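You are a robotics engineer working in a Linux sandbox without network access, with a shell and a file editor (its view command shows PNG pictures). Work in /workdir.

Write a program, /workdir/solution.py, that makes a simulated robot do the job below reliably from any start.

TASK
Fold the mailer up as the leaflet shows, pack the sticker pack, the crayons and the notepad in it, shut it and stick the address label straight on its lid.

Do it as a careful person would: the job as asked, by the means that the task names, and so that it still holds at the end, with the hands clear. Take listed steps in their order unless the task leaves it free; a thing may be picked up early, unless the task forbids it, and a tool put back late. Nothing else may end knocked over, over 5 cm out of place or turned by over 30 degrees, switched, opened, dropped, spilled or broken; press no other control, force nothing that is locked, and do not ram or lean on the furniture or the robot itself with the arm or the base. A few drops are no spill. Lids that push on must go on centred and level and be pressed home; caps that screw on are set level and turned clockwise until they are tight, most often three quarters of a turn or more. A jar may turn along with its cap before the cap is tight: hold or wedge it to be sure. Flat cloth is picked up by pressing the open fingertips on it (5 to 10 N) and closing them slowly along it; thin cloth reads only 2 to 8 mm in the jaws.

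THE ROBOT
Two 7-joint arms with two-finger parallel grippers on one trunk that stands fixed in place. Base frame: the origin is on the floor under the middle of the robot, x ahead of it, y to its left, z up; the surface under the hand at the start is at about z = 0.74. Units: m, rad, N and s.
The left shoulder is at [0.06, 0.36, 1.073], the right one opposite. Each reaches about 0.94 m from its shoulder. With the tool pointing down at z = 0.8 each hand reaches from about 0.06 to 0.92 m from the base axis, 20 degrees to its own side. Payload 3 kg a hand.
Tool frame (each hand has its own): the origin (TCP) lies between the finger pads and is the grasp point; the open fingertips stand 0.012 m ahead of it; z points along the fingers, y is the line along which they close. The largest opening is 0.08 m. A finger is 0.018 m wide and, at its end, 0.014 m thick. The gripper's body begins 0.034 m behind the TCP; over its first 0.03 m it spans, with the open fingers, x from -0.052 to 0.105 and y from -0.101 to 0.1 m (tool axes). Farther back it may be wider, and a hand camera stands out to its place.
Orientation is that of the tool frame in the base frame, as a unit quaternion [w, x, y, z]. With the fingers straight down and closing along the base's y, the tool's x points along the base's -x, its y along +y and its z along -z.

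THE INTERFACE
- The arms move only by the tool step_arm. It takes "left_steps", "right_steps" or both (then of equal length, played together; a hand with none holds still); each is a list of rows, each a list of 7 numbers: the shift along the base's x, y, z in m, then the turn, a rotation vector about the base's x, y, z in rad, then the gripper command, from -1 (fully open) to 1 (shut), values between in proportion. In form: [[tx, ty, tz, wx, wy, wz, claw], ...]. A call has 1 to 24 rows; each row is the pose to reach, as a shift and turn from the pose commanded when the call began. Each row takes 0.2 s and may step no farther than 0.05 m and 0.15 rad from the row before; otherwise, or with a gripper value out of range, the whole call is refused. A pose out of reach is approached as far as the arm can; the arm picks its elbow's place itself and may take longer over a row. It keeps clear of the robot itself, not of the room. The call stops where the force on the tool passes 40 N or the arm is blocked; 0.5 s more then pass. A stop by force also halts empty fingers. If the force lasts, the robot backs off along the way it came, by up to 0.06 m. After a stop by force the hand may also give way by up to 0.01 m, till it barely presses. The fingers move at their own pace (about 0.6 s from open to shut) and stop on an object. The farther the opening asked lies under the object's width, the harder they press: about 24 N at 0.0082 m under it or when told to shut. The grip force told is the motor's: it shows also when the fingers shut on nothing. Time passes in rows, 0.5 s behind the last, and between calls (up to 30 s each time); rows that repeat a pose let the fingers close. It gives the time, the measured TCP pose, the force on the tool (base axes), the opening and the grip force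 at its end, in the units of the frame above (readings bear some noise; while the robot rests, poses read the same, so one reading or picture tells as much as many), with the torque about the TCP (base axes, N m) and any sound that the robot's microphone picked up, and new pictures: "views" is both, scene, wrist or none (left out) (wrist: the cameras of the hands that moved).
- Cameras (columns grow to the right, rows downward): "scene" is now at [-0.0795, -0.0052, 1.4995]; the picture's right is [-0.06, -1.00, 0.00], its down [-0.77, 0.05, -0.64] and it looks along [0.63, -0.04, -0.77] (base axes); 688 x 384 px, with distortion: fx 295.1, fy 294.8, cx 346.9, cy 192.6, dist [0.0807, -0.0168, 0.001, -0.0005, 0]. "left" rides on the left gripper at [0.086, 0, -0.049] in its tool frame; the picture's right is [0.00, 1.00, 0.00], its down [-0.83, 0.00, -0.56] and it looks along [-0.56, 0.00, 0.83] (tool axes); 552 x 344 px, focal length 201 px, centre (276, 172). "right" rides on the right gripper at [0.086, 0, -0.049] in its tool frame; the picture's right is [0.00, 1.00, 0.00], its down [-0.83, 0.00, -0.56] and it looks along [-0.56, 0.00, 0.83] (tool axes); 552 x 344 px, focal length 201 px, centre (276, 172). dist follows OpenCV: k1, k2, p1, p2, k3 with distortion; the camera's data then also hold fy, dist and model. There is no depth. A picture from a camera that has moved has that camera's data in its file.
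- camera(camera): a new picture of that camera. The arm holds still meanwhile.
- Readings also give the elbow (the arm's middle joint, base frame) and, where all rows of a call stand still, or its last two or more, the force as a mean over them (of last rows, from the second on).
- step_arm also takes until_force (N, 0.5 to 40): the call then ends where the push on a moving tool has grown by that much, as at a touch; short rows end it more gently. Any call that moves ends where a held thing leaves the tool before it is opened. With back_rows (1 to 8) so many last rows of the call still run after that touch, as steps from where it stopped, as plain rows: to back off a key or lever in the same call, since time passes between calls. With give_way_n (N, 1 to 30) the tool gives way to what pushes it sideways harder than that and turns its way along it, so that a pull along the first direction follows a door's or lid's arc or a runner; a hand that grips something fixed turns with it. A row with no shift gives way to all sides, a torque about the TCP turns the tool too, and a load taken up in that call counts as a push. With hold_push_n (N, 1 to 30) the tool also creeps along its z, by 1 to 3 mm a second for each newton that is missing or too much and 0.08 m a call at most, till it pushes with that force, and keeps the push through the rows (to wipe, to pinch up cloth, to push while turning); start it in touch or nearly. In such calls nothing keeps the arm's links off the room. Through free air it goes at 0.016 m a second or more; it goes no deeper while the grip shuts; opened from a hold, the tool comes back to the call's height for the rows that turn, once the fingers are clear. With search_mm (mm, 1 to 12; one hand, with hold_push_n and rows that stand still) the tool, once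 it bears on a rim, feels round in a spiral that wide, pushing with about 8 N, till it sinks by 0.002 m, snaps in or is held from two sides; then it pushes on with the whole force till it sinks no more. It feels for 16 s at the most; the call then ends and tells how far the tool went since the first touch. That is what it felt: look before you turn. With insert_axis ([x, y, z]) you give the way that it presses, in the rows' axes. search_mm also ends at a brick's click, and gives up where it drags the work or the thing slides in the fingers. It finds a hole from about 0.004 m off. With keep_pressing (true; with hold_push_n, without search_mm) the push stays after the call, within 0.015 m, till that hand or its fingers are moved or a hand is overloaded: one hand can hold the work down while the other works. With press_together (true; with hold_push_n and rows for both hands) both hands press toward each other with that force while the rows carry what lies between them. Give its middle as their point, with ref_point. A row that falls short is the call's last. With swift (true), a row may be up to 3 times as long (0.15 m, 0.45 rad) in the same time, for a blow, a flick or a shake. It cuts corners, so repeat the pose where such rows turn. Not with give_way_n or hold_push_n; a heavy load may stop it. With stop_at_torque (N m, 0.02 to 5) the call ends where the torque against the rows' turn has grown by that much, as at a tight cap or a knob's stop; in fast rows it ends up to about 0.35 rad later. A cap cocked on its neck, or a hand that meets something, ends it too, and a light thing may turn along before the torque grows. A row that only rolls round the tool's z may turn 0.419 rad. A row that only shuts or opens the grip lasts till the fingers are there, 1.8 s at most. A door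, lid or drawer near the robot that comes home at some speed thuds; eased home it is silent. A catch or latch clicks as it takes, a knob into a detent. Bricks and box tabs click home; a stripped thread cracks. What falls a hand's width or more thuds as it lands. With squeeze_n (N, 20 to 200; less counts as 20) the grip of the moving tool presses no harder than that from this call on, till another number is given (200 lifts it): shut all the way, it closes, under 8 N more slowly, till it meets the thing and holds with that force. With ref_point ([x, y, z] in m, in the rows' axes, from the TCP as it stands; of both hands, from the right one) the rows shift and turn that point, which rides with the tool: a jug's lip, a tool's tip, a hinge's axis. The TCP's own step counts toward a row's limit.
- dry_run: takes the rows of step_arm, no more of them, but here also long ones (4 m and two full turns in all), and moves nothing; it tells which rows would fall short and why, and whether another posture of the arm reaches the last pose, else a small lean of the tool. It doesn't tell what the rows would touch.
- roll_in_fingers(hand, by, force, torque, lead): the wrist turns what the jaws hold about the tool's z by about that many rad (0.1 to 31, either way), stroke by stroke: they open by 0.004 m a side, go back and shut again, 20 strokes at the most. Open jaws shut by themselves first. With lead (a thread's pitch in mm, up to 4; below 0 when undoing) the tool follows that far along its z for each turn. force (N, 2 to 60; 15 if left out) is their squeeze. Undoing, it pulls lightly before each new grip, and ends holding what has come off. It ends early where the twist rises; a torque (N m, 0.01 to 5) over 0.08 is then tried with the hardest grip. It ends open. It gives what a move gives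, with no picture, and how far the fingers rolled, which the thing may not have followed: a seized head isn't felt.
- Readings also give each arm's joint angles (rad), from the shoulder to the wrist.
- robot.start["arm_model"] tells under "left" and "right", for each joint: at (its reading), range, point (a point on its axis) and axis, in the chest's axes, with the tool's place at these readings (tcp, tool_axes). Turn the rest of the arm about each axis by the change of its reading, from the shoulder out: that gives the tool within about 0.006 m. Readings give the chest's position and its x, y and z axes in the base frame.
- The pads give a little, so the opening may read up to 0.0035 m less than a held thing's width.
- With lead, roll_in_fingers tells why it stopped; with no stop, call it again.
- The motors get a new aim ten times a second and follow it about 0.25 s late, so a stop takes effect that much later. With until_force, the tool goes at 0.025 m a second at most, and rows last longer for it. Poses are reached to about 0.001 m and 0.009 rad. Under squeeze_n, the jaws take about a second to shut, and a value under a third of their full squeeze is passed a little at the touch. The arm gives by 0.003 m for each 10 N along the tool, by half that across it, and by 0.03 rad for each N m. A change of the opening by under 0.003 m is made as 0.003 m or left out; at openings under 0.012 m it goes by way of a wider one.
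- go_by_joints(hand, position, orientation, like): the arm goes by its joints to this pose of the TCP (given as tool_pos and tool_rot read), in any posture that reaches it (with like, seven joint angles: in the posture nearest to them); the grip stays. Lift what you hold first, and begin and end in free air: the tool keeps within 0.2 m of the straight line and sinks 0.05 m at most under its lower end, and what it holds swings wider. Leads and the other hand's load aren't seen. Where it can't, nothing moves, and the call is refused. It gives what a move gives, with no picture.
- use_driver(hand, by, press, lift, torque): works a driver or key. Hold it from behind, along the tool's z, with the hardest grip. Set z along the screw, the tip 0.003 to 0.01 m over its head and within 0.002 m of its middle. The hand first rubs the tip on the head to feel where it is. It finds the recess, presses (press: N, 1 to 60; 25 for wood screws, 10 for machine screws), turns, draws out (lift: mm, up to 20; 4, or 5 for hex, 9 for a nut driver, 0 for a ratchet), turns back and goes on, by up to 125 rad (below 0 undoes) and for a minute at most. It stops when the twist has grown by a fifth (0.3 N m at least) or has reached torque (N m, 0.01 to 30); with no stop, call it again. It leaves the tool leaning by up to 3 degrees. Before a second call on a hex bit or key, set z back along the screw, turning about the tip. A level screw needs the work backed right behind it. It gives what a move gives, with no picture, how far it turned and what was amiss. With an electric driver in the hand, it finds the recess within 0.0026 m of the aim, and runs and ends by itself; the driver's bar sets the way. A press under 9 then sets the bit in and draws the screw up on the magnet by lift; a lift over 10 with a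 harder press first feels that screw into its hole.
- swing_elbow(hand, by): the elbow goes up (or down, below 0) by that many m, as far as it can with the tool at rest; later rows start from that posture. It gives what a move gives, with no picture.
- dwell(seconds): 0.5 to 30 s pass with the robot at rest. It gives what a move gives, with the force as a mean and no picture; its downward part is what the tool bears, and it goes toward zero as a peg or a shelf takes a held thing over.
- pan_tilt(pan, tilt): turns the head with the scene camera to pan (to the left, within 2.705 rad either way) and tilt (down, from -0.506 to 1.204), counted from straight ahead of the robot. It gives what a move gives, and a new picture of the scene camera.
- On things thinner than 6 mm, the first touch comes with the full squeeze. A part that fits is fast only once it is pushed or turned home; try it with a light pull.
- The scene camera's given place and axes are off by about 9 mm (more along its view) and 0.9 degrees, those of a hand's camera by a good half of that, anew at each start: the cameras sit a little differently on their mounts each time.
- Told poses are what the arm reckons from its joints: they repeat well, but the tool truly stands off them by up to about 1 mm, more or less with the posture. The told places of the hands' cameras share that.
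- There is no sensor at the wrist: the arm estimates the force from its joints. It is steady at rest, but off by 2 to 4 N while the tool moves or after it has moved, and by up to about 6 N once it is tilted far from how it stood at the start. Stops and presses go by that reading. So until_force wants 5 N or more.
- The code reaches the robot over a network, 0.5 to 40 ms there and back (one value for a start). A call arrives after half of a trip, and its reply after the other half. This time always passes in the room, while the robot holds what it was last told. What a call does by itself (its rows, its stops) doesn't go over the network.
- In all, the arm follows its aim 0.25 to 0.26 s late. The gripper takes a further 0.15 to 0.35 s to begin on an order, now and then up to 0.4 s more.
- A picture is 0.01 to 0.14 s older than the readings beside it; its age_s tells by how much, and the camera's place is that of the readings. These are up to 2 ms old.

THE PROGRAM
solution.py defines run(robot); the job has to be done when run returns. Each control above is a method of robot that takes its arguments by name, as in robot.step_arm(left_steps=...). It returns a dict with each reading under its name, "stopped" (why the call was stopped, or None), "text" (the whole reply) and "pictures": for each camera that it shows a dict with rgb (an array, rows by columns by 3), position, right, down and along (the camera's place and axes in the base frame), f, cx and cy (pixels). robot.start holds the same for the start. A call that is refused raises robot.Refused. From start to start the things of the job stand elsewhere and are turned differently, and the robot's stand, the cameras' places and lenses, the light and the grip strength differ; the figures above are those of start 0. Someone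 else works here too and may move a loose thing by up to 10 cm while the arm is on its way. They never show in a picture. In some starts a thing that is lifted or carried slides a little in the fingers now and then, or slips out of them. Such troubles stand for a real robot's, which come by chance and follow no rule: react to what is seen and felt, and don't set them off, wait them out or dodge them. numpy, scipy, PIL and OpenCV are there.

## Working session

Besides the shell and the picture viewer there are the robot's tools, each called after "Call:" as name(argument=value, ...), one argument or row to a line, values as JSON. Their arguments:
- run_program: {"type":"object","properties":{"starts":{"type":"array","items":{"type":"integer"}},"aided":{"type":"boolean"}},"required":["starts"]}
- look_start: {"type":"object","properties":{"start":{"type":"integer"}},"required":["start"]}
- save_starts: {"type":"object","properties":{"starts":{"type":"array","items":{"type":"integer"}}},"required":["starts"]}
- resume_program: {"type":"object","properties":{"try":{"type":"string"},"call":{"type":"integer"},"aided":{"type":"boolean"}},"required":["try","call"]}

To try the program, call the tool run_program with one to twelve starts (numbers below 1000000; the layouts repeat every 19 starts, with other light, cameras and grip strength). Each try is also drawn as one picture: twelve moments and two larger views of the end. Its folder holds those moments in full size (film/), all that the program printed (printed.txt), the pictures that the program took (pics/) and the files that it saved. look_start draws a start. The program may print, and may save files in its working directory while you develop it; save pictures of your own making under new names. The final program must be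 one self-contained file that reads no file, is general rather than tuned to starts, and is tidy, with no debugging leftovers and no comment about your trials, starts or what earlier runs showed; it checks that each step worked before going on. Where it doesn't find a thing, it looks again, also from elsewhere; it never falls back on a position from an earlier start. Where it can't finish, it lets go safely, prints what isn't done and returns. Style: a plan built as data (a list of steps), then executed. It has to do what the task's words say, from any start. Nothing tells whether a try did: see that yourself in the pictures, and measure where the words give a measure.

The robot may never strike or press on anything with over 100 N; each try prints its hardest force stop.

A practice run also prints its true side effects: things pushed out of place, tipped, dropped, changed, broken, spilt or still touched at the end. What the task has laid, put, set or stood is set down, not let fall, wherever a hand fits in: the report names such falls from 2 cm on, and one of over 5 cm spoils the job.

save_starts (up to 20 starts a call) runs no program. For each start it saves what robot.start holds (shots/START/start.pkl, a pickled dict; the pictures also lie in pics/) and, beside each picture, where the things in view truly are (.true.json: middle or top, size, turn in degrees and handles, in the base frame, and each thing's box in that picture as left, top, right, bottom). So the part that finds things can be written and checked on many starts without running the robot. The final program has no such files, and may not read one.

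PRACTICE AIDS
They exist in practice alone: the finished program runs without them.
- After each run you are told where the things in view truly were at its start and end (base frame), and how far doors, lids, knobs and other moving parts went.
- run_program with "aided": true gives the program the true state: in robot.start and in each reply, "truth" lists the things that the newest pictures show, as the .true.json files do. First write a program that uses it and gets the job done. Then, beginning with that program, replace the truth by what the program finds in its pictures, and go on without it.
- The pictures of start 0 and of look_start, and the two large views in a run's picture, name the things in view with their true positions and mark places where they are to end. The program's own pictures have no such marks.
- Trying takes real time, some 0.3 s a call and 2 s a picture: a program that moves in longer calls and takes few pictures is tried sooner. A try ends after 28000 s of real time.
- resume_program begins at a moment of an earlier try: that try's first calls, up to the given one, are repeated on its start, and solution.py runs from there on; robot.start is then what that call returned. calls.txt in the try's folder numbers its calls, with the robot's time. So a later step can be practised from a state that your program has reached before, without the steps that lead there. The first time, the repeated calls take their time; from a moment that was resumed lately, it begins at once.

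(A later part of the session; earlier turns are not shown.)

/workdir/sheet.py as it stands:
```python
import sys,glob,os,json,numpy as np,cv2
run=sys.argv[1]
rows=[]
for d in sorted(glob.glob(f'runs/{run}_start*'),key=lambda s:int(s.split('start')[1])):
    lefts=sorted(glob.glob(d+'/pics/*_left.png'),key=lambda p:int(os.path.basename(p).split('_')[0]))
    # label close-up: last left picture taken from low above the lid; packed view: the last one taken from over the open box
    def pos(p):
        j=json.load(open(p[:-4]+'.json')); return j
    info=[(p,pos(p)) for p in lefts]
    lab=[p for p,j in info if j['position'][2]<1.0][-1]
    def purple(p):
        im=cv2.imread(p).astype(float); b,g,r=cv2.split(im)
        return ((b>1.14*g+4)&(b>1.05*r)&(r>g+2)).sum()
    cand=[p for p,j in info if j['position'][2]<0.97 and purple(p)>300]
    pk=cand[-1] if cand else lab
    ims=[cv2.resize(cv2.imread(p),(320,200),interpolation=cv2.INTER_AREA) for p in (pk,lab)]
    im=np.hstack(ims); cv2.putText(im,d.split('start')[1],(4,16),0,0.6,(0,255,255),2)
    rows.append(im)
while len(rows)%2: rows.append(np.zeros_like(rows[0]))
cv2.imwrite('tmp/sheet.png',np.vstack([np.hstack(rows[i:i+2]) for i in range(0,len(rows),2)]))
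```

View /workdir/tmp/a.png

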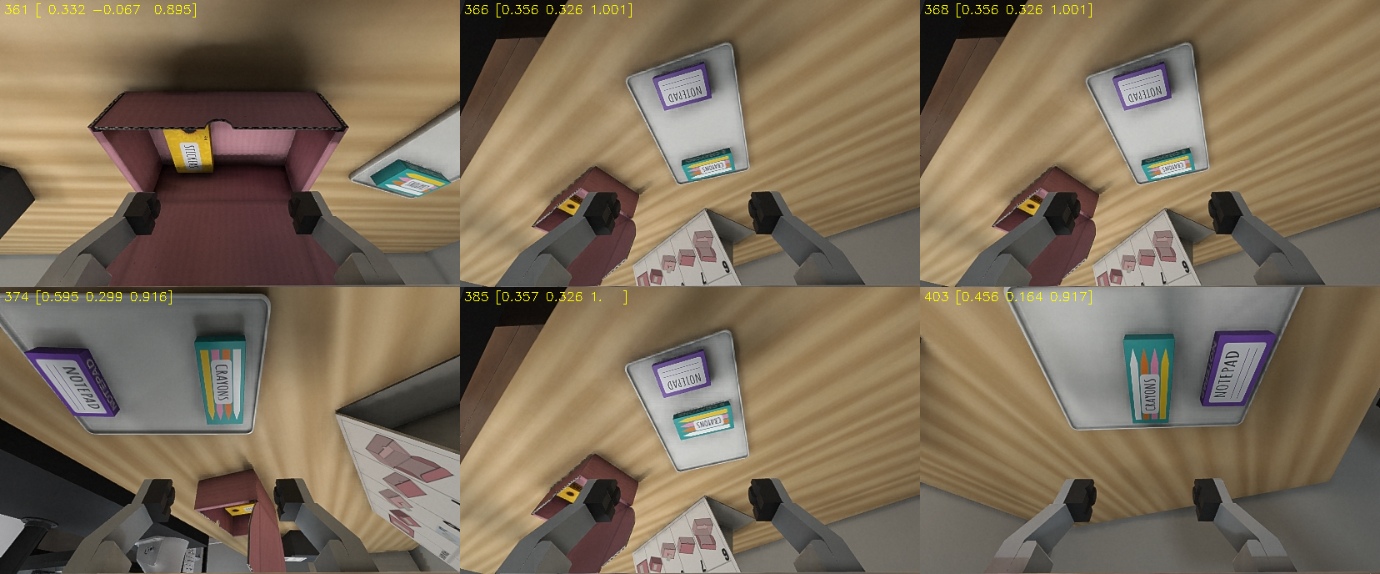

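Call:
run_program(
  starts=[153,154,155,156,157,158,159],
)

```text
start 153: the program ran to its end; ended at 785 s after 587 calls; force stops 0; side effects: none; picture: runs/092_start153/film.png
truly, at the start (base frame, m): mailer middle [0.597, -0.021, 0.741], turned -78.0 degrees; sticker pack middle [0.699, 0.448, 0.752], turned 62.0 degrees; mailer inside top [0.601, -0.02, 0.743], turned -78.0 degrees; crayons middle [0.629, 0.485, 0.753], turned 63.0 degrees; notepad middle [0.77, 0.409, 0.752], turned 60.0 degrees; address label middle [0.704, -0.297, 0.815], turned -95.0 degrees; mailer front wall middle [0.512, -0.04, 0.741], turned to 0.0 degrees (shut 90.0, open 0.0); mailer left front ear middle [0.487, 0.079, 0.741], turned to -0.0 degrees (shut 90.0, open 0.0); mailer right front ear middle [0.538, -0.158, 0.741], turned to -0.0 degrees (shut 90.0, open 0.0); order tray middle [0.698, 0.448, 0.745], turned 62.0 degrees; mailer left outer wall middle [0.571, 0.103, 0.741], turned to -0.0 degrees (shut 90.0, open 0.0); mailer right outer wall middle [0.624, -0.146, 0.741], turned to -0.0 degrees (shut 90.0, open 0.0); mailer left wall top middle [0.564, 0.135, 0.741], turned to 0.0 degrees (shut 90.0, open 0.0); mailer right wall top middle [0.631, -0.178, 0.741], turned to 0.0 degrees (shut 90.0, open 0.0); mailer back wall middle [0.684, -0.003, 0.741], turned to -0.0 degrees (shut 90.0, open 0.0); mailer left inner wall middle [0.557, 0.166, 0.741], turned to 0.0 degrees (shut 90.0, open 0.0)
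truly, at the end (base frame, m): address label middle [0.523, -0.042, 0.799], turned -89.0 degrees; mailer left wall top middle [0.518, 0.073, 0.8], turned to 89.8 degrees (shut 90.0, open 0.0); mailer right wall top middle [0.521, -0.117, 0.8], turned to 88.6 degrees (shut 90.0, open 0.0); mailer left outer wall middle [0.518, 0.077, 0.771], turned to 89.5 degrees (shut 90.0, open 0.0); mailer right outer wall middle [0.521, -0.121, 0.771], turned to 89.5 degrees (shut 90.0, open 0.0); mailer left inner wall middle [0.519, 0.069, 0.771], turned to 89.5 degrees (shut 90.0, open 0.0); label feeder middle [0.747, -0.3, 0.777], turned -95.0 degrees; order tray middle [0.698, 0.448, 0.745], turned 62.0 degrees; mailer lid middle [0.52, -0.022, 0.797], turned to 91.5 degrees (shut 90.0, open 0.0); mailer front wall middle [0.46, -0.023, 0.77], turned to 89.3 degrees (shut 90.0, open 0.0)
truly, parts that move: mailer front wall turns from 90 (shut) to 0 (open) degrees: 0 at the start, -4 to 134.3 on the way, 89.3 at the end; mailer left front ear turns from 90 (shut) to 0 (open) degrees: -0 at the start, -0.5 to 152.1 on the way, 89.5 at the end; mailer right front ear turns from 90 (shut) to 0 (open) degrees: -0 at the start, -0.5 to 151.9 on the way, 89.5 at the end; mailer left outer wall turns from 90 (shut) to 0 (open) degrees: -0 at the start, -0 to 90.4 on the way, 89.5 at the end; mailer right outer wall turns from 90 (shut) to 0 (open) degrees: -0 at the start, -0.2 to 90.4 on the way, 89.5 at the end; mailer left wall top turns from 90 (shut) to 0 (open) degrees: 0 at the start, 0 to 90 on the way, 89.8 at the end; mailer right wall top turns from 90 (shut) to 0 (open) degrees: 0 at the start, -0.3 to 99 on the way, 88.6 at the end; mailer back wall turns from 90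 (shut) to 0 (open) degrees: -0 at the start, -1.1 to 141.3 on the way, 90.8 at the end
The mailer is packed, shut and labelled.

start 154: the program ran to its end; ended at 783 s after 587 calls; force stops 0; side effects: none; picture: runs/092_start154/film.png
truly, at the start (base frame, m): mailer middle [0.464, 0.003, 0.741], turned -77.0 degrees; sticker pack middle [0.5, 0.374, 0.752], turned 149.0 degrees; mailer inside top [0.467, 0.004, 0.743], turned -77.0 degrees; crayons middle [0.459, 0.306, 0.753], turned 151.0 degrees; notepad middle [0.541, 0.443, 0.752], turned 147.0 degrees; address label middle [0.512, -0.332, 0.815], turned -104.0 degrees; order tray middle [0.499, 0.373, 0.745], turned 149.0 degrees; mailer right outer wall middle [0.492, -0.121, 0.741], turned to -0.0 degrees (shut 90.0, open 0.0); mailer right wall top middle [0.5, -0.152, 0.741], turned to 0.0 degrees (shut 90.0, open 0.0); mailer right inner wall middle [0.507, -0.183, 0.741], turned to 0.0 degrees (shut 90.0, open 0.0); mailer right back ear middle [0.575, -0.095, 0.741], turned to 0.0 degrees (shut 90.0, open 0.0); mailer right front ear middle [0.406, -0.134, 0.741], turned to -0.0 degrees (shut 90.0, open 0.0); mailer back wall middle [0.549, 0.023, 0.741], turned to -0.0 degrees (shut 90.0, open 0.0); mailer right lid wing middle [0.659, -0.062, 0.741], turned to 0.0 degrees (shut 90.0, open 0.0); mailer front wall middle [0.378, -0.016, 0.741], turned to 0.0 degrees (shut 90.0, open 0.0); label feeder middle [0.552, -0.342, 0.777], turned -104.0 degrees
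truly, at the end (base frame, m): address label middle [0.474, -0.021, 0.799], turned -88.0 degrees; label feeder middle [0.553, -0.342, 0.777], turned -104.0 degrees; order tray middle [0.501, 0.383, 0.745], turned 150.0 degrees; mailer left wall top middle [0.466, 0.093, 0.8], turned to 87.9 degrees (shut 90.0, open 0.0); mailer right wall top middle [0.474, -0.098, 0.8], turned to 89.9 degrees (shut 90.0, open 0.0); mailer left outer wall middle [0.465, 0.096, 0.771], turned to 89.5 degrees (shut 90.0, open 0.0); mailer right outer wall middle [0.474, -0.101, 0.771], turned to 89.5 degrees (shut 90.0, open 0.0); mailer left inner wall middle [0.466, 0.089, 0.771], turned to 91.4 degrees (shut 90.0, open 0.0); mailer right inner wall middle [0.474, -0.094, 0.771], turned to 89.4 degrees (shut 90.0, open 0.0); mailer lid middle [0.47, -0.002, 0.797], turned to 91.5 degrees (shut 90.0, open 0.0); mailer front wall middle [0.41, -0.005, 0.77], turned to 89.4 degrees (shut 90.0, open 0.0)
truly, parts that move: mailer right outer wall turns from 90 (shut) to 0 (open) degrees: -0 at the start, -0 to 90.5 on the way, 89.5 at the end; mailer right wall top turns from 90 (shut) to 0 (open) degrees: 0 at the start, -0.5 to 99.3 on the way, 89.9 at the end; mailer right inner wall turns from 90 (shut) to 0 (open) degrees: 0 at the start, 0 to 103.1 on the way, 89.4 at the end; mailer right back ear turns from 90 (shut) to 0 (open) degrees: 0 at the start, -11.8 to 157.2 on the way, 89.5 at the end; mailer right front ear turns from 90 (shut) to 0 (open) degrees: -0 at the start, -0.2 to 149 on the way, 89.5 at the end; mailer back wall turns from 90 (shut) to 0 (open) degrees: -0 at the start, -1.7 to 141.6 on the way, 90.8 at the end; mailer right lid wing turns from 90 (shut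) to 0 (open) degrees: 0 at the start, -10.3 to 167.5 on the way, 88.9 at the end; mailer front wall turns from 90 (shut) to 0 (open) degrees: 0 at the start, -4.6 to 134.1 on the way, 89.4 at the end
The mailer is packed, shut and labelled.

start 155: the program ran to its end; ended at 862 s after 649 calls; force stops 1, the hardest at 40 N; side effects: none; picture: runs/092_start155/film.png
truly, at the start (base frame, m): mailer middle [0.488, -0.034, 0.741], turned 25.0 degrees; sticker pack middle [0.719, 0.372, 0.752], turned 128.0 degrees; mailer inside top [0.486, -0.03, 0.743], turned 25.0 degrees; crayons middle [0.656, 0.324, 0.753], turned 129.0 degrees; notepad middle [0.783, 0.422, 0.752], turned 126.0 degrees; address label middle [0.603, -0.288, 0.815], turned -103.0 degrees; mailer right front ear middle [0.634, -0.062, 0.741], turned to -0.0 degrees (shut 90.0, open 0.0); label feeder middle [0.644, -0.297, 0.777], turned -103.0 degrees; mailer leaflet middle [0.92, -0.083, 0.873], turned -83.0 degrees; mailer right lid wing middle [0.512, 0.171, 0.741], turned to 0.0 degrees (shut 90.0, open 0.0); mailer front wall middle [0.525, -0.114, 0.741], turned to 0.0 degrees (shut 90.0, open 0.0); mailer right outer wall middle [0.604, 0.02, 0.741], turned to -0.0 degrees (shut 90.0, open 0.0); order tray middle [0.718, 0.372, 0.745], turned 128.0 degrees; mailer right wall top middle [0.633, 0.033, 0.741], turned to 0.0 degrees (shut 90.0, open 0.0); mailer right inner wall middle [0.662, 0.047, 0.741], turned to 0.0 degrees (shut 90.0, open 0.0); mailer tuck flap middle [0.38, 0.199, 0.741], turned to -0.0 degrees (shut 90.0, open 0.0)
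truly, at the end (base frame, m): address label middle [0.464, -0.024, 0.799], turned -90.0 degrees; mailer right wall top middle [0.463, -0.101, 0.8], turned to 89.0 degrees (shut 90.0, open 0.0); mailer left wall top middle [0.463, 0.089, 0.8], turned to 88.8 degrees (shut 90.0, open 0.0); label feeder middle [0.645, -0.297, 0.777], turned -103.0 degrees; mailer right outer wall middle [0.463, -0.104, 0.771], turned to 89.5 degrees (shut 90.0, open 0.0); mailer left outer wall middle [0.463, 0.093, 0.771], turned to 89.5 degrees (shut 90.0, open 0.0); mailer right inner wall middle [0.463, -0.097, 0.771], turned to 90.3 degrees (shut 90.0, open 0.0); mailer left inner wall middle [0.463, 0.086, 0.771], turned to 90.5 degrees (shut 90.0, open 0.0); mailer lid middle [0.463, -0.006, 0.797], turned to 91.5 degrees (shut 90.0, open 0.0); order tray middle [0.718, 0.372, 0.745], turned 128.0 degrees; mailer front wall middle [0.403, -0.006, 0.77], turned to 89.4 degrees (shut 90.0, open 0.0)
truly, parts that move: mailer right front ear turns from 90 (shut) to 0 (open) degrees: -0 at the start, -0.1 to 148.1 on the way, 89.5 at the end; mailer right lid wing turns from 90 (shut) to 0 (open) degrees: 0 at the start, -9.9 to 168.3 on the way, 88.9 at the end; mailer front wall turns from 90 (shut) to 0 (open) degrees: 0 at the start, -4 to 134 on the way, 89.4 at the end; mailer right outer wall turns from 90 (shut) to 0 (open) degrees: -0 at the start, -0.2 to 90.4 on the way, 89.5 at the end; mailer right wall top turns from 90 (shut) to 0 (open) degrees: 0 at the start, -0.5 to 99.2 on the way, 89 at the end; mailer right inner wall turns from 90 (shut) to 0 (open) degrees: 0 at the start, 0 to 107.9 on the way, 90.3 at the end; mailer tuck flap turns from 90 (shut) to 0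 (open) degrees: -0 at the start, -0.2 to 117.5 on the way, 88 at the end; mailer left front ear turns from 90 (shut) to 0 (open) degrees: -0 at the start, -0 to 148.6 on the way, 89.5 at the end
The mailer is packed, shut and labelled.

start 156: the program ran to its end; ended at 871 s after 651 calls; force stops 2, the hardest at 40 N; side effects: none; picture: runs/092_start156/film.png
truly, at the start (base frame, m): mailer middle [0.489, -0.088, 0.741], turned -140.0 degrees; sticker pack middle [0.639, 0.292, 0.752], turned -155.0 degrees; mailer inside top [0.491, -0.091, 0.743], turned -140.0 degrees; crayons middle [0.672, 0.22, 0.753], turned -153.0 degrees; notepad middle [0.604, 0.365, 0.752], turned -157.0 degrees; address label middle [0.511, -0.447, 0.815], turned -80.0 degrees; mailer right lid wing middle [0.518, -0.292, 0.741], turned to 0.0 degrees (shut 90.0, open 0.0); mailer lid middle [0.6, -0.222, 0.741], turned to -0.0 degrees (shut 90.0, open 0.0); mailer right back ear middle [0.451, -0.232, 0.741], turned to 0.0 degrees (shut 90.0, open 0.0); mailer back wall middle [0.545, -0.156, 0.741], turned to -0.0 degrees (shut 90.0, open 0.0); mailer tuck flap middle [0.653, -0.286, 0.741], turned to -0.0 degrees (shut 90.0, open 0.0); label feeder middle [0.552, -0.44, 0.777], turned -80.0 degrees; mailer right outer wall middle [0.391, -0.17, 0.741], turned to -0.0 degrees (shut 90.0, open 0.0); mailer left lid wing middle [0.684, -0.154, 0.741], turned to 0.0 degrees (shut 90.0, open 0.0); order tray middle [0.639, 0.291, 0.745], turned -155.0 degrees; mailer right wall top middle [0.366, -0.19, 0.741], turned to 0.0 degrees (shut 90.0, open 0.0)
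truly, at the end (base frame, m): address label middle [0.472, -0.077, 0.799], turned -93.0 degrees; label feeder middle [0.554, -0.44, 0.777], turned -79.0 degrees; mailer right wall top middle [0.466, -0.153, 0.8], turned to 89.1 degrees (shut 90.0, open 0.0); mailer left wall top middle [0.479, 0.037, 0.8], turned to 88.5 degrees (shut 90.0, open 0.0); mailer right outer wall middle [0.466, -0.156, 0.771], turned to 89.5 degrees (shut 90.0, open 0.0); mailer left outer wall middle [0.479, 0.041, 0.771], turned to 89.5 degrees (shut 90.0, open 0.0); mailer right inner wall middle [0.466, -0.149, 0.771], turned to 90.2 degrees (shut 90.0, open 0.0); order tray middle [0.639, 0.291, 0.745], turned -155.0 degrees; mailer left inner wall middle [0.478, 0.033, 0.771], turned to 90.8 degrees (shut 90.0, open 0.0); mailer lid middle [0.473, -0.058, 0.797], turned to 91.5 degrees (shut 90.0, open 0.0); mailer front wall middle [0.413, -0.054, 0.77], turned to 89.3 degrees (shut 90.0, open 0.0)
truly, parts that move: mailer right lid wing turns from 90 (shut) to 0 (open) degrees: 0 at the start, -9 to 168 on the way, 88.9 at the end; mailer lid turns from 90 (shut) to 0 (open) degrees: -0 at the start, -7.7 to 91.5 on the way, 91.5 at the end; mailer right back ear turns from 90 (shut) to 0 (open) degrees: 0 at the start, -1.1 to 156.5 on the way, 89.5 at the end; mailer back wall turns from 90 (shut) to 0 (open) degrees: -0 at the start, -0.9 to 141.2 on the way, 90.8 at the end; mailer tuck flap turns from 90 (shut) to 0 (open) degrees: -0 at the start, -0.4 to 117.9 on the way, 88 at the end; mailer right outer wall turns from 90 (shut) to 0 (open) degrees: -0 at the start, -0.1 to 90.4 on the way, 89.5 at the end; mailer left lid wing turns from 90 (shut) to 0 (open) degrees: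 0 at the start, 0 to 167.2 on the way, 88.9 at the end; mailer right wall top turns from 90 (shut) to 0 (open) degrees: 0 at the start, 0 to 99.2 on the way, 89.1 at the end
The mailer is packed, shut and labelled.

start 157: the program ran to its end; ended at 866 s after 639 calls; force stops 0; side effects: none; picture: runs/092_start157/film.png
truly, at the start (base frame, m): mailer middle [0.436, -0.17, 0.741], turned -72.0 degrees; sticker pack middle [0.489, 0.199, 0.752], turned -135.0 degrees; mailer inside top [0.44, -0.168, 0.743], turned -72.0 degrees; crayons middle [0.544, 0.143, 0.753], turned -134.0 degrees; notepad middle [0.432, 0.257, 0.752], turned -137.0 degrees; address label middle [0.475, -0.448, 0.815], turned -114.0 degrees; order tray middle [0.489, 0.199, 0.745], turned -135.0 degrees; mailer right outer wall middle [0.476, -0.291, 0.741], turned to -0.0 degrees (shut 90.0, open 0.0); mailer right wall top middle [0.487, -0.321, 0.741], turned to 0.0 degrees (shut 90.0, open 0.0); mailer right front ear middle [0.392, -0.312, 0.741], turned to -0.0 degrees (shut 90.0, open 0.0); mailer right inner wall middle [0.497, -0.351, 0.741], turned to 0.0 degrees (shut 90.0, open 0.0); mailer right back ear middle [0.557, -0.257, 0.741], turned to 0.0 degrees (shut 90.0, open 0.0); label feeder middle [0.513, -0.465, 0.777], turned -114.0 degrees; mailer front wall middle [0.353, -0.197, 0.741], turned to 0.0 degrees (shut 90.0, open 0.0); mailer left back ear middle [0.48, -0.027, 0.741], turned to 0.0 degrees (shut 90.0, open 0.0); mailer left lid wing middle [0.568, -0.011, 0.741], turned to 0.0 degrees (shut 90.0, open 0.0)
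truly, at the end (base frame, m): address label middle [0.475, -0.078, 0.799], turned -91.0 degrees; label feeder middle [0.513, -0.465, 0.777], turned -114.0 degrees; order tray middle [0.494, 0.204, 0.745], turned -132.0 degrees; mailer right wall top middle [0.472, -0.156, 0.8], turned to 90.0 degrees (shut 90.0, open 0.0); mailer left wall top middle [0.474, 0.034, 0.8], turned to 88.4 degrees (shut 90.0, open 0.0); mailer right outer wall middle [0.472, -0.16, 0.771], turned to 89.5 degrees (shut 90.0, open 0.0); mailer left outer wall middle [0.474, 0.038, 0.771], turned to 89.5 degrees (shut 90.0, open 0.0); mailer right inner wall middle [0.472, -0.152, 0.771], turned to 89.3 degrees (shut 90.0, open 0.0); mailer left inner wall middle [0.474, 0.03, 0.771], turned to 90.9 degrees (shut 90.0, open 0.0); mailer lid middle [0.474, -0.061, 0.797], turned to 91.5 degrees (shut 90.0, open 0.0); mailer front wall middle [0.414, -0.061, 0.77], turned to 89.4 degrees (shut 90.0, open 0.0)
truly, parts that move: mailer right outer wall turns from 90 (shut) to 0 (open) degrees: -0 at the start, -0 to 90.4 on the way, 89.5 at the end; mailer right wall top turns from 90 (shut) to 0 (open) degrees: 0 at the start, 0 to 99.3 on the way, 90 at the end; mailer right front ear turns from 90 (shut) to 0 (open) degrees: -0 at the start, -0.9 to 147.2 on the way, 89.5 at the end; mailer right inner wall turns from 90 (shut) to 0 (open) degrees: 0 at the start, 0 to 107.9 on the way, 89.3 at the end; mailer right back ear turns from 90 (shut) to 0 (open) degrees: 0 at the start, -1.1 to 156.9 on the way, 89.5 at the end; mailer front wall turns from 90 (shut) to 0 (open) degrees: 0 at the start, -3.8 to 134.6 on the way, 89.4 at the end; mailer left back ear turns from 90 (shut) to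 0 (open) degrees: 0 at the start, -10.7 to 160.8 on the way, 89.5 at the end; mailer left lid wing turns from 90 (shut) to 0 (open) degrees: 0 at the start, 0 to 166.7 on the way, 88.9 at the end
The mailer is packed, shut and labelled.

start 158: the program ran to its end; ended at 792 s after 606 calls; force stops 0; side effects: none; picture: runs/092_start158/film.png
truly, at the start (base frame, m): mailer middle [0.511, 0.018, 0.741], turned -114.0 degrees; sticker pack middle [0.68, 0.325, 0.752], turned -148.0 degrees; mailer inside top [0.515, 0.016, 0.743], turned -114.0 degrees; crayons middle [0.722, 0.258, 0.753], turned -146.0 degrees; notepad middle [0.636, 0.393, 0.752], turned -149.0 degrees; address label middle [0.583, -0.407, 0.815], turned -58.0 degrees; mailer right back ear middle [0.542, -0.128, 0.741], turned to 0.0 degrees (shut 90.0, open 0.0); mailer right lid wing middle [0.629, -0.152, 0.741], turned to 0.0 degrees (shut 90.0, open 0.0); mailer left front ear middle [0.481, 0.164, 0.741], turned to -0.0 degrees (shut 90.0, open 0.0); mailer right wall top middle [0.447, -0.129, 0.741], turned to 0.0 degrees (shut 90.0, open 0.0); mailer right outer wall middle [0.46, -0.099, 0.741], turned to -0.0 degrees (shut 90.0, open 0.0); mailer right inner wall middle [0.435, -0.158, 0.741], turned to 0.0 degrees (shut 90.0, open 0.0); mailer left inner wall middle [0.588, 0.193, 0.741], turned to 0.0 degrees (shut 90.0, open 0.0); mailer back wall middle [0.592, -0.018, 0.741], turned to -0.0 degrees (shut 90.0, open 0.0); mailer left wall top middle [0.576, 0.164, 0.741], turned to 0.0 degrees (shut 90.0, open 0.0); mailer lid middle [0.671, -0.052, 0.741], turned to -0.0 degrees (shut 90.0, open 0.0)
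truly, at the end (base frame, m): address label middle [0.479, -0.057, 0.799], turned -88.0 degrees; label feeder middle [0.619, -0.385, 0.777], turned -58.0 degrees; mailer left wall top middle [0.472, 0.057, 0.8], turned to 88.8 degrees (shut 90.0, open 0.0); mailer right wall top middle [0.477, -0.133, 0.8], turned to 89.5 degrees (shut 90.0, open 0.0); mailer left outer wall middle [0.472, 0.061, 0.771], turned to 89.5 degrees (shut 90.0, open 0.0); mailer right outer wall middle [0.477, -0.136, 0.771], turned to 89.5 degrees (shut 90.0, open 0.0); mailer left inner wall middle [0.472, 0.054, 0.771], turned to 90.5 degrees (shut 90.0, open 0.0); mailer right inner wall middle [0.477, -0.129, 0.771], turned to 89.8 degrees (shut 90.0, open 0.0); order tray middle [0.681, 0.323, 0.745], turned -148.0 degrees; mailer lid middle [0.475, -0.038, 0.797], turned to 91.5 degrees (shut 90.0, open 0.0); mailer front wall middle [0.415, -0.039, 0.77], turned to 89.3 degrees (shut 90.0, open 0.0)
truly, parts that move: mailer right back ear turns from 90 (shut) to 0 (open) degrees: 0 at the start, -11.7 to 157.8 on the way, 89.5 at the end; mailer right lid wing turns from 90 (shut) to 0 (open) degrees: 0 at the start, -9.3 to 166.4 on the way, 88.9 at the end; mailer left front ear turns from 90 (shut) to 0 (open) degrees: -0 at the start, -1.7 to 150 on the way, 89.5 at the end; mailer right wall top turns from 90 (shut) to 0 (open) degrees: 0 at the start, -0.4 to 99.1 on the way, 89.5 at the end; mailer right outer wall turns from 90 (shut) to 0 (open) degrees: -0 at the start, -0.2 to 90.4 on the way, 89.5 at the end; mailer right inner wall turns from 90 (shut) to 0 (open) degrees: 0 at the start, 0 to 105.1 on the way, 89.8 at the end; mailer left inner wall turns from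 90 (shut) to 0 (open) degrees: 0 at the start, -0.1 to 109.5 on the way, 90.5 at the end; mailer back wall turns from 90 (shut) to 0 (open) degrees: -0 at the start, -2.1 to 141.6 on the way, 90.8 at the end
The mailer is packed, shut and labelled.

start 159: the program ran to its end; ended at 867 s after 650 calls; force stops 0; side effects: none; picture: runs/092_start159/film.png
truly, at the start (base frame, m): mailer middle [0.511, -0.109, 0.741], turned -101.0 degrees; sticker pack middle [0.568, 0.203, 0.752], turned 77.0 degrees; mailer inside top [0.515, -0.109, 0.743], turned -101.0 degrees; crayons middle [0.491, 0.22, 0.753], turned 79.0 degrees; notepad middle [0.648, 0.185, 0.752], turned 76.0 degrees; address label middle [0.579, -0.402, 0.815], turned -101.0 degrees; mailer right back ear middle [0.573, -0.244, 0.741], turned to 0.0 degrees (shut 90.0, open 0.0); mailer right outer wall middle [0.487, -0.234, 0.741], turned to -0.0 degrees (shut 90.0, open 0.0); mailer right wall top middle [0.481, -0.266, 0.741], turned to 0.0 degrees (shut 90.0, open 0.0); mailer right inner wall middle [0.475, -0.297, 0.741], turned to 0.0 degrees (shut 90.0, open 0.0); mailer back wall middle [0.598, -0.125, 0.741], turned to -0.0 degrees (shut 90.0, open 0.0); order tray middle [0.567, 0.203, 0.745], turned 77.0 degrees; mailer right lid wing middle [0.663, -0.248, 0.741], turned to 0.0 degrees (shut 90.0, open 0.0); mailer right front ear middle [0.403, -0.211, 0.741], turned to -0.0 degrees (shut 90.0, open 0.0); label feeder middle [0.619, -0.41, 0.777], turned -101.0 degrees; mailer lid middle [0.682, -0.142, 0.741], turned to -0.0 degrees (shut 90.0, open 0.0)
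truly, at the end (base frame, m): address label middle [0.474, -0.027, 0.799], turned -89.0 degrees; label feeder middle [0.621, -0.41, 0.777], turned -101.0 degrees; order tray middle [0.567, 0.203, 0.745], turned 77.0 degrees; mailer right wall top middle [0.475, -0.105, 0.8], turned to 89.3 degrees (shut 90.0, open 0.0); mailer left wall top middle [0.471, 0.085, 0.8], turned to 87.3 degrees (shut 90.0, open 0.0); mailer right outer wall middle [0.475, -0.109, 0.771], turned to 89.5 degrees (shut 90.0, open 0.0); mailer left outer wall middle [0.471, 0.088, 0.771], turned to 89.5 degrees (shut 90.0, open 0.0); mailer right inner wall middle [0.474, -0.102, 0.771], turned to 90.0 degrees (shut 90.0, open 0.0); mailer left inner wall middle [0.471, 0.081, 0.771], turned to 92.0 degrees (shut 90.0, open 0.0); mailer lid middle [0.473, -0.01, 0.797], turned to 91.5 degrees (shut 90.0, open 0.0); mailer front wall middle [0.413, -0.012, 0.77], turned to 89.4 degrees (shut 90.0, open 0.0)
truly, parts that move: mailer right back ear turns from 90 (shut) to 0 (open) degrees: 0 at the start, -11.3 to 157.9 on the way, 89.5 at the end; mailer right outer wall turns from 90 (shut) to 0 (open) degrees: -0 at the start, -0.1 to 90.4 on the way, 89.5 at the end; mailer right wall top turns from 90 (shut) to 0 (open) degrees: 0 at the start, -0.4 to 99 on the way, 89.3 at the end; mailer right inner wall turns from 90 (shut) to 0 (open) degrees: 0 at the start, -0.1 to 106.8 on the way, 90 at the end; mailer back wall turns from 90 (shut) to 0 (open) degrees: -0 at the start, -0.4 to 116 on the way, 90.8 at the end; mailer right lid wing turns from 90 (shut) to 0 (open) degrees: 0 at the start, -9.9 to 168.1 on the way, 88.9 at the end; mailer right front ear turns from 90 (shut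) to 0 (open) degrees: -0 at the start, -0 to 150.5 on the way, 89.5 at the end; mailer lid turns from 90 (shut) to 0 (open) degrees: -0 at the start, -7.8 to 91.5 on the way, 91.5 at the end
The mailer is packed, shut and labelled.
```

```bash
cd /workdir && python3 sheet.py 092; cmp solution.py solution_091.py && echo same; grep -v "^The mailer is packed" runs/092_*/printed.txt
```

```text
same
```

View /workdir/tmp/sheet.png

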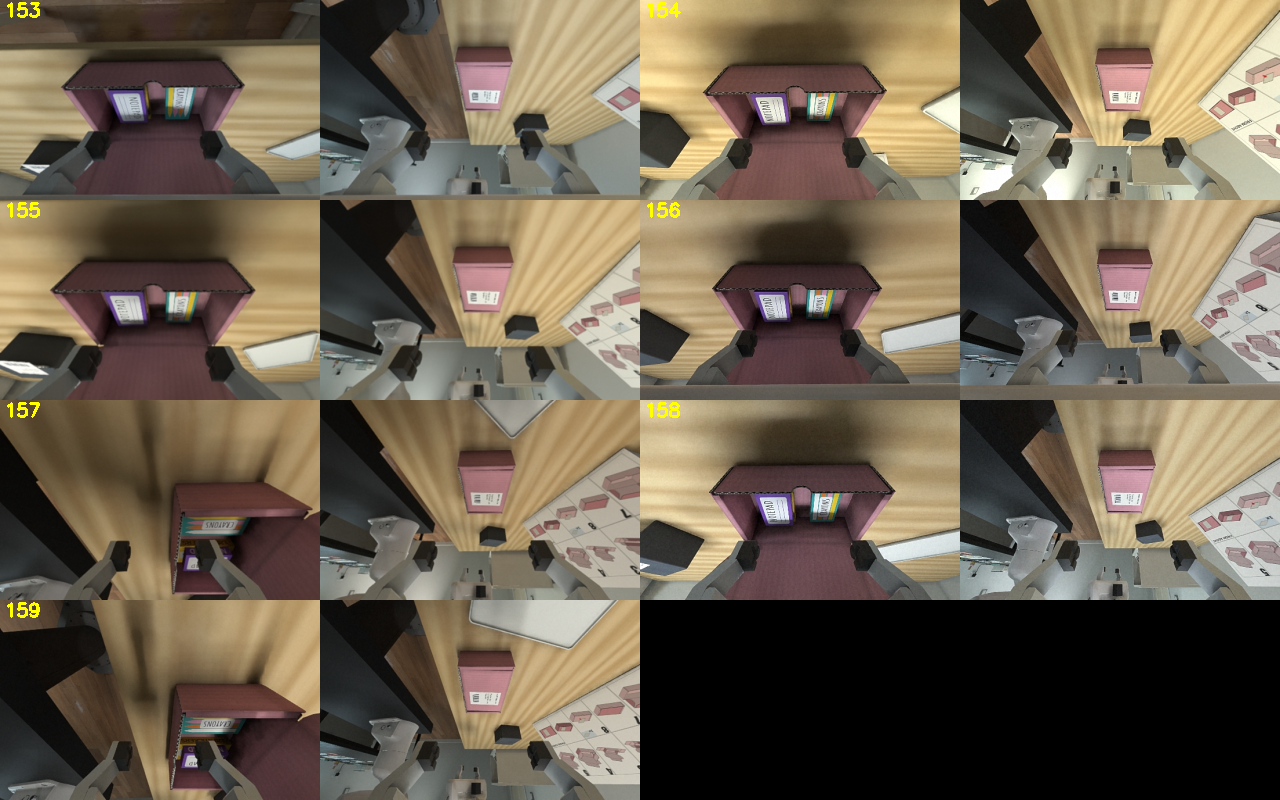

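```bash
cd /workdir && cmp solution.py runs/092_start159/solution.py && cmp solution.py runs/091_start141/solution.py && echo "identical to the tested file"; grep -n "^import\|^from\|print(" solution.py; grep -n -i "truth\|pickle\|\bopen(\|imwrite\|trial\|debug\|practi\|TODO" solution.py; echo "no leftovers above = clean"
```

```text
identical to the tested file
2:import re
3:from collections import namedtuple
4:from functools import partial
6:import cv2
7:import numpy as np
8:from scipy.ndimage import distance_transform_edt, grey_erosion, map_coordinates
9:from scipy.optimize import least_squares
10:from scipy.spatial.transform import Rotation
1597:                print(f"{step.what}: {trouble}")
1610:            print(f"letting go: {trouble}")
1611:    print("Not done: " + "; ".join(step.what for step in undone) if undone else "The mailer is packed, shut and labelled.")
no leftovers above = clean
```

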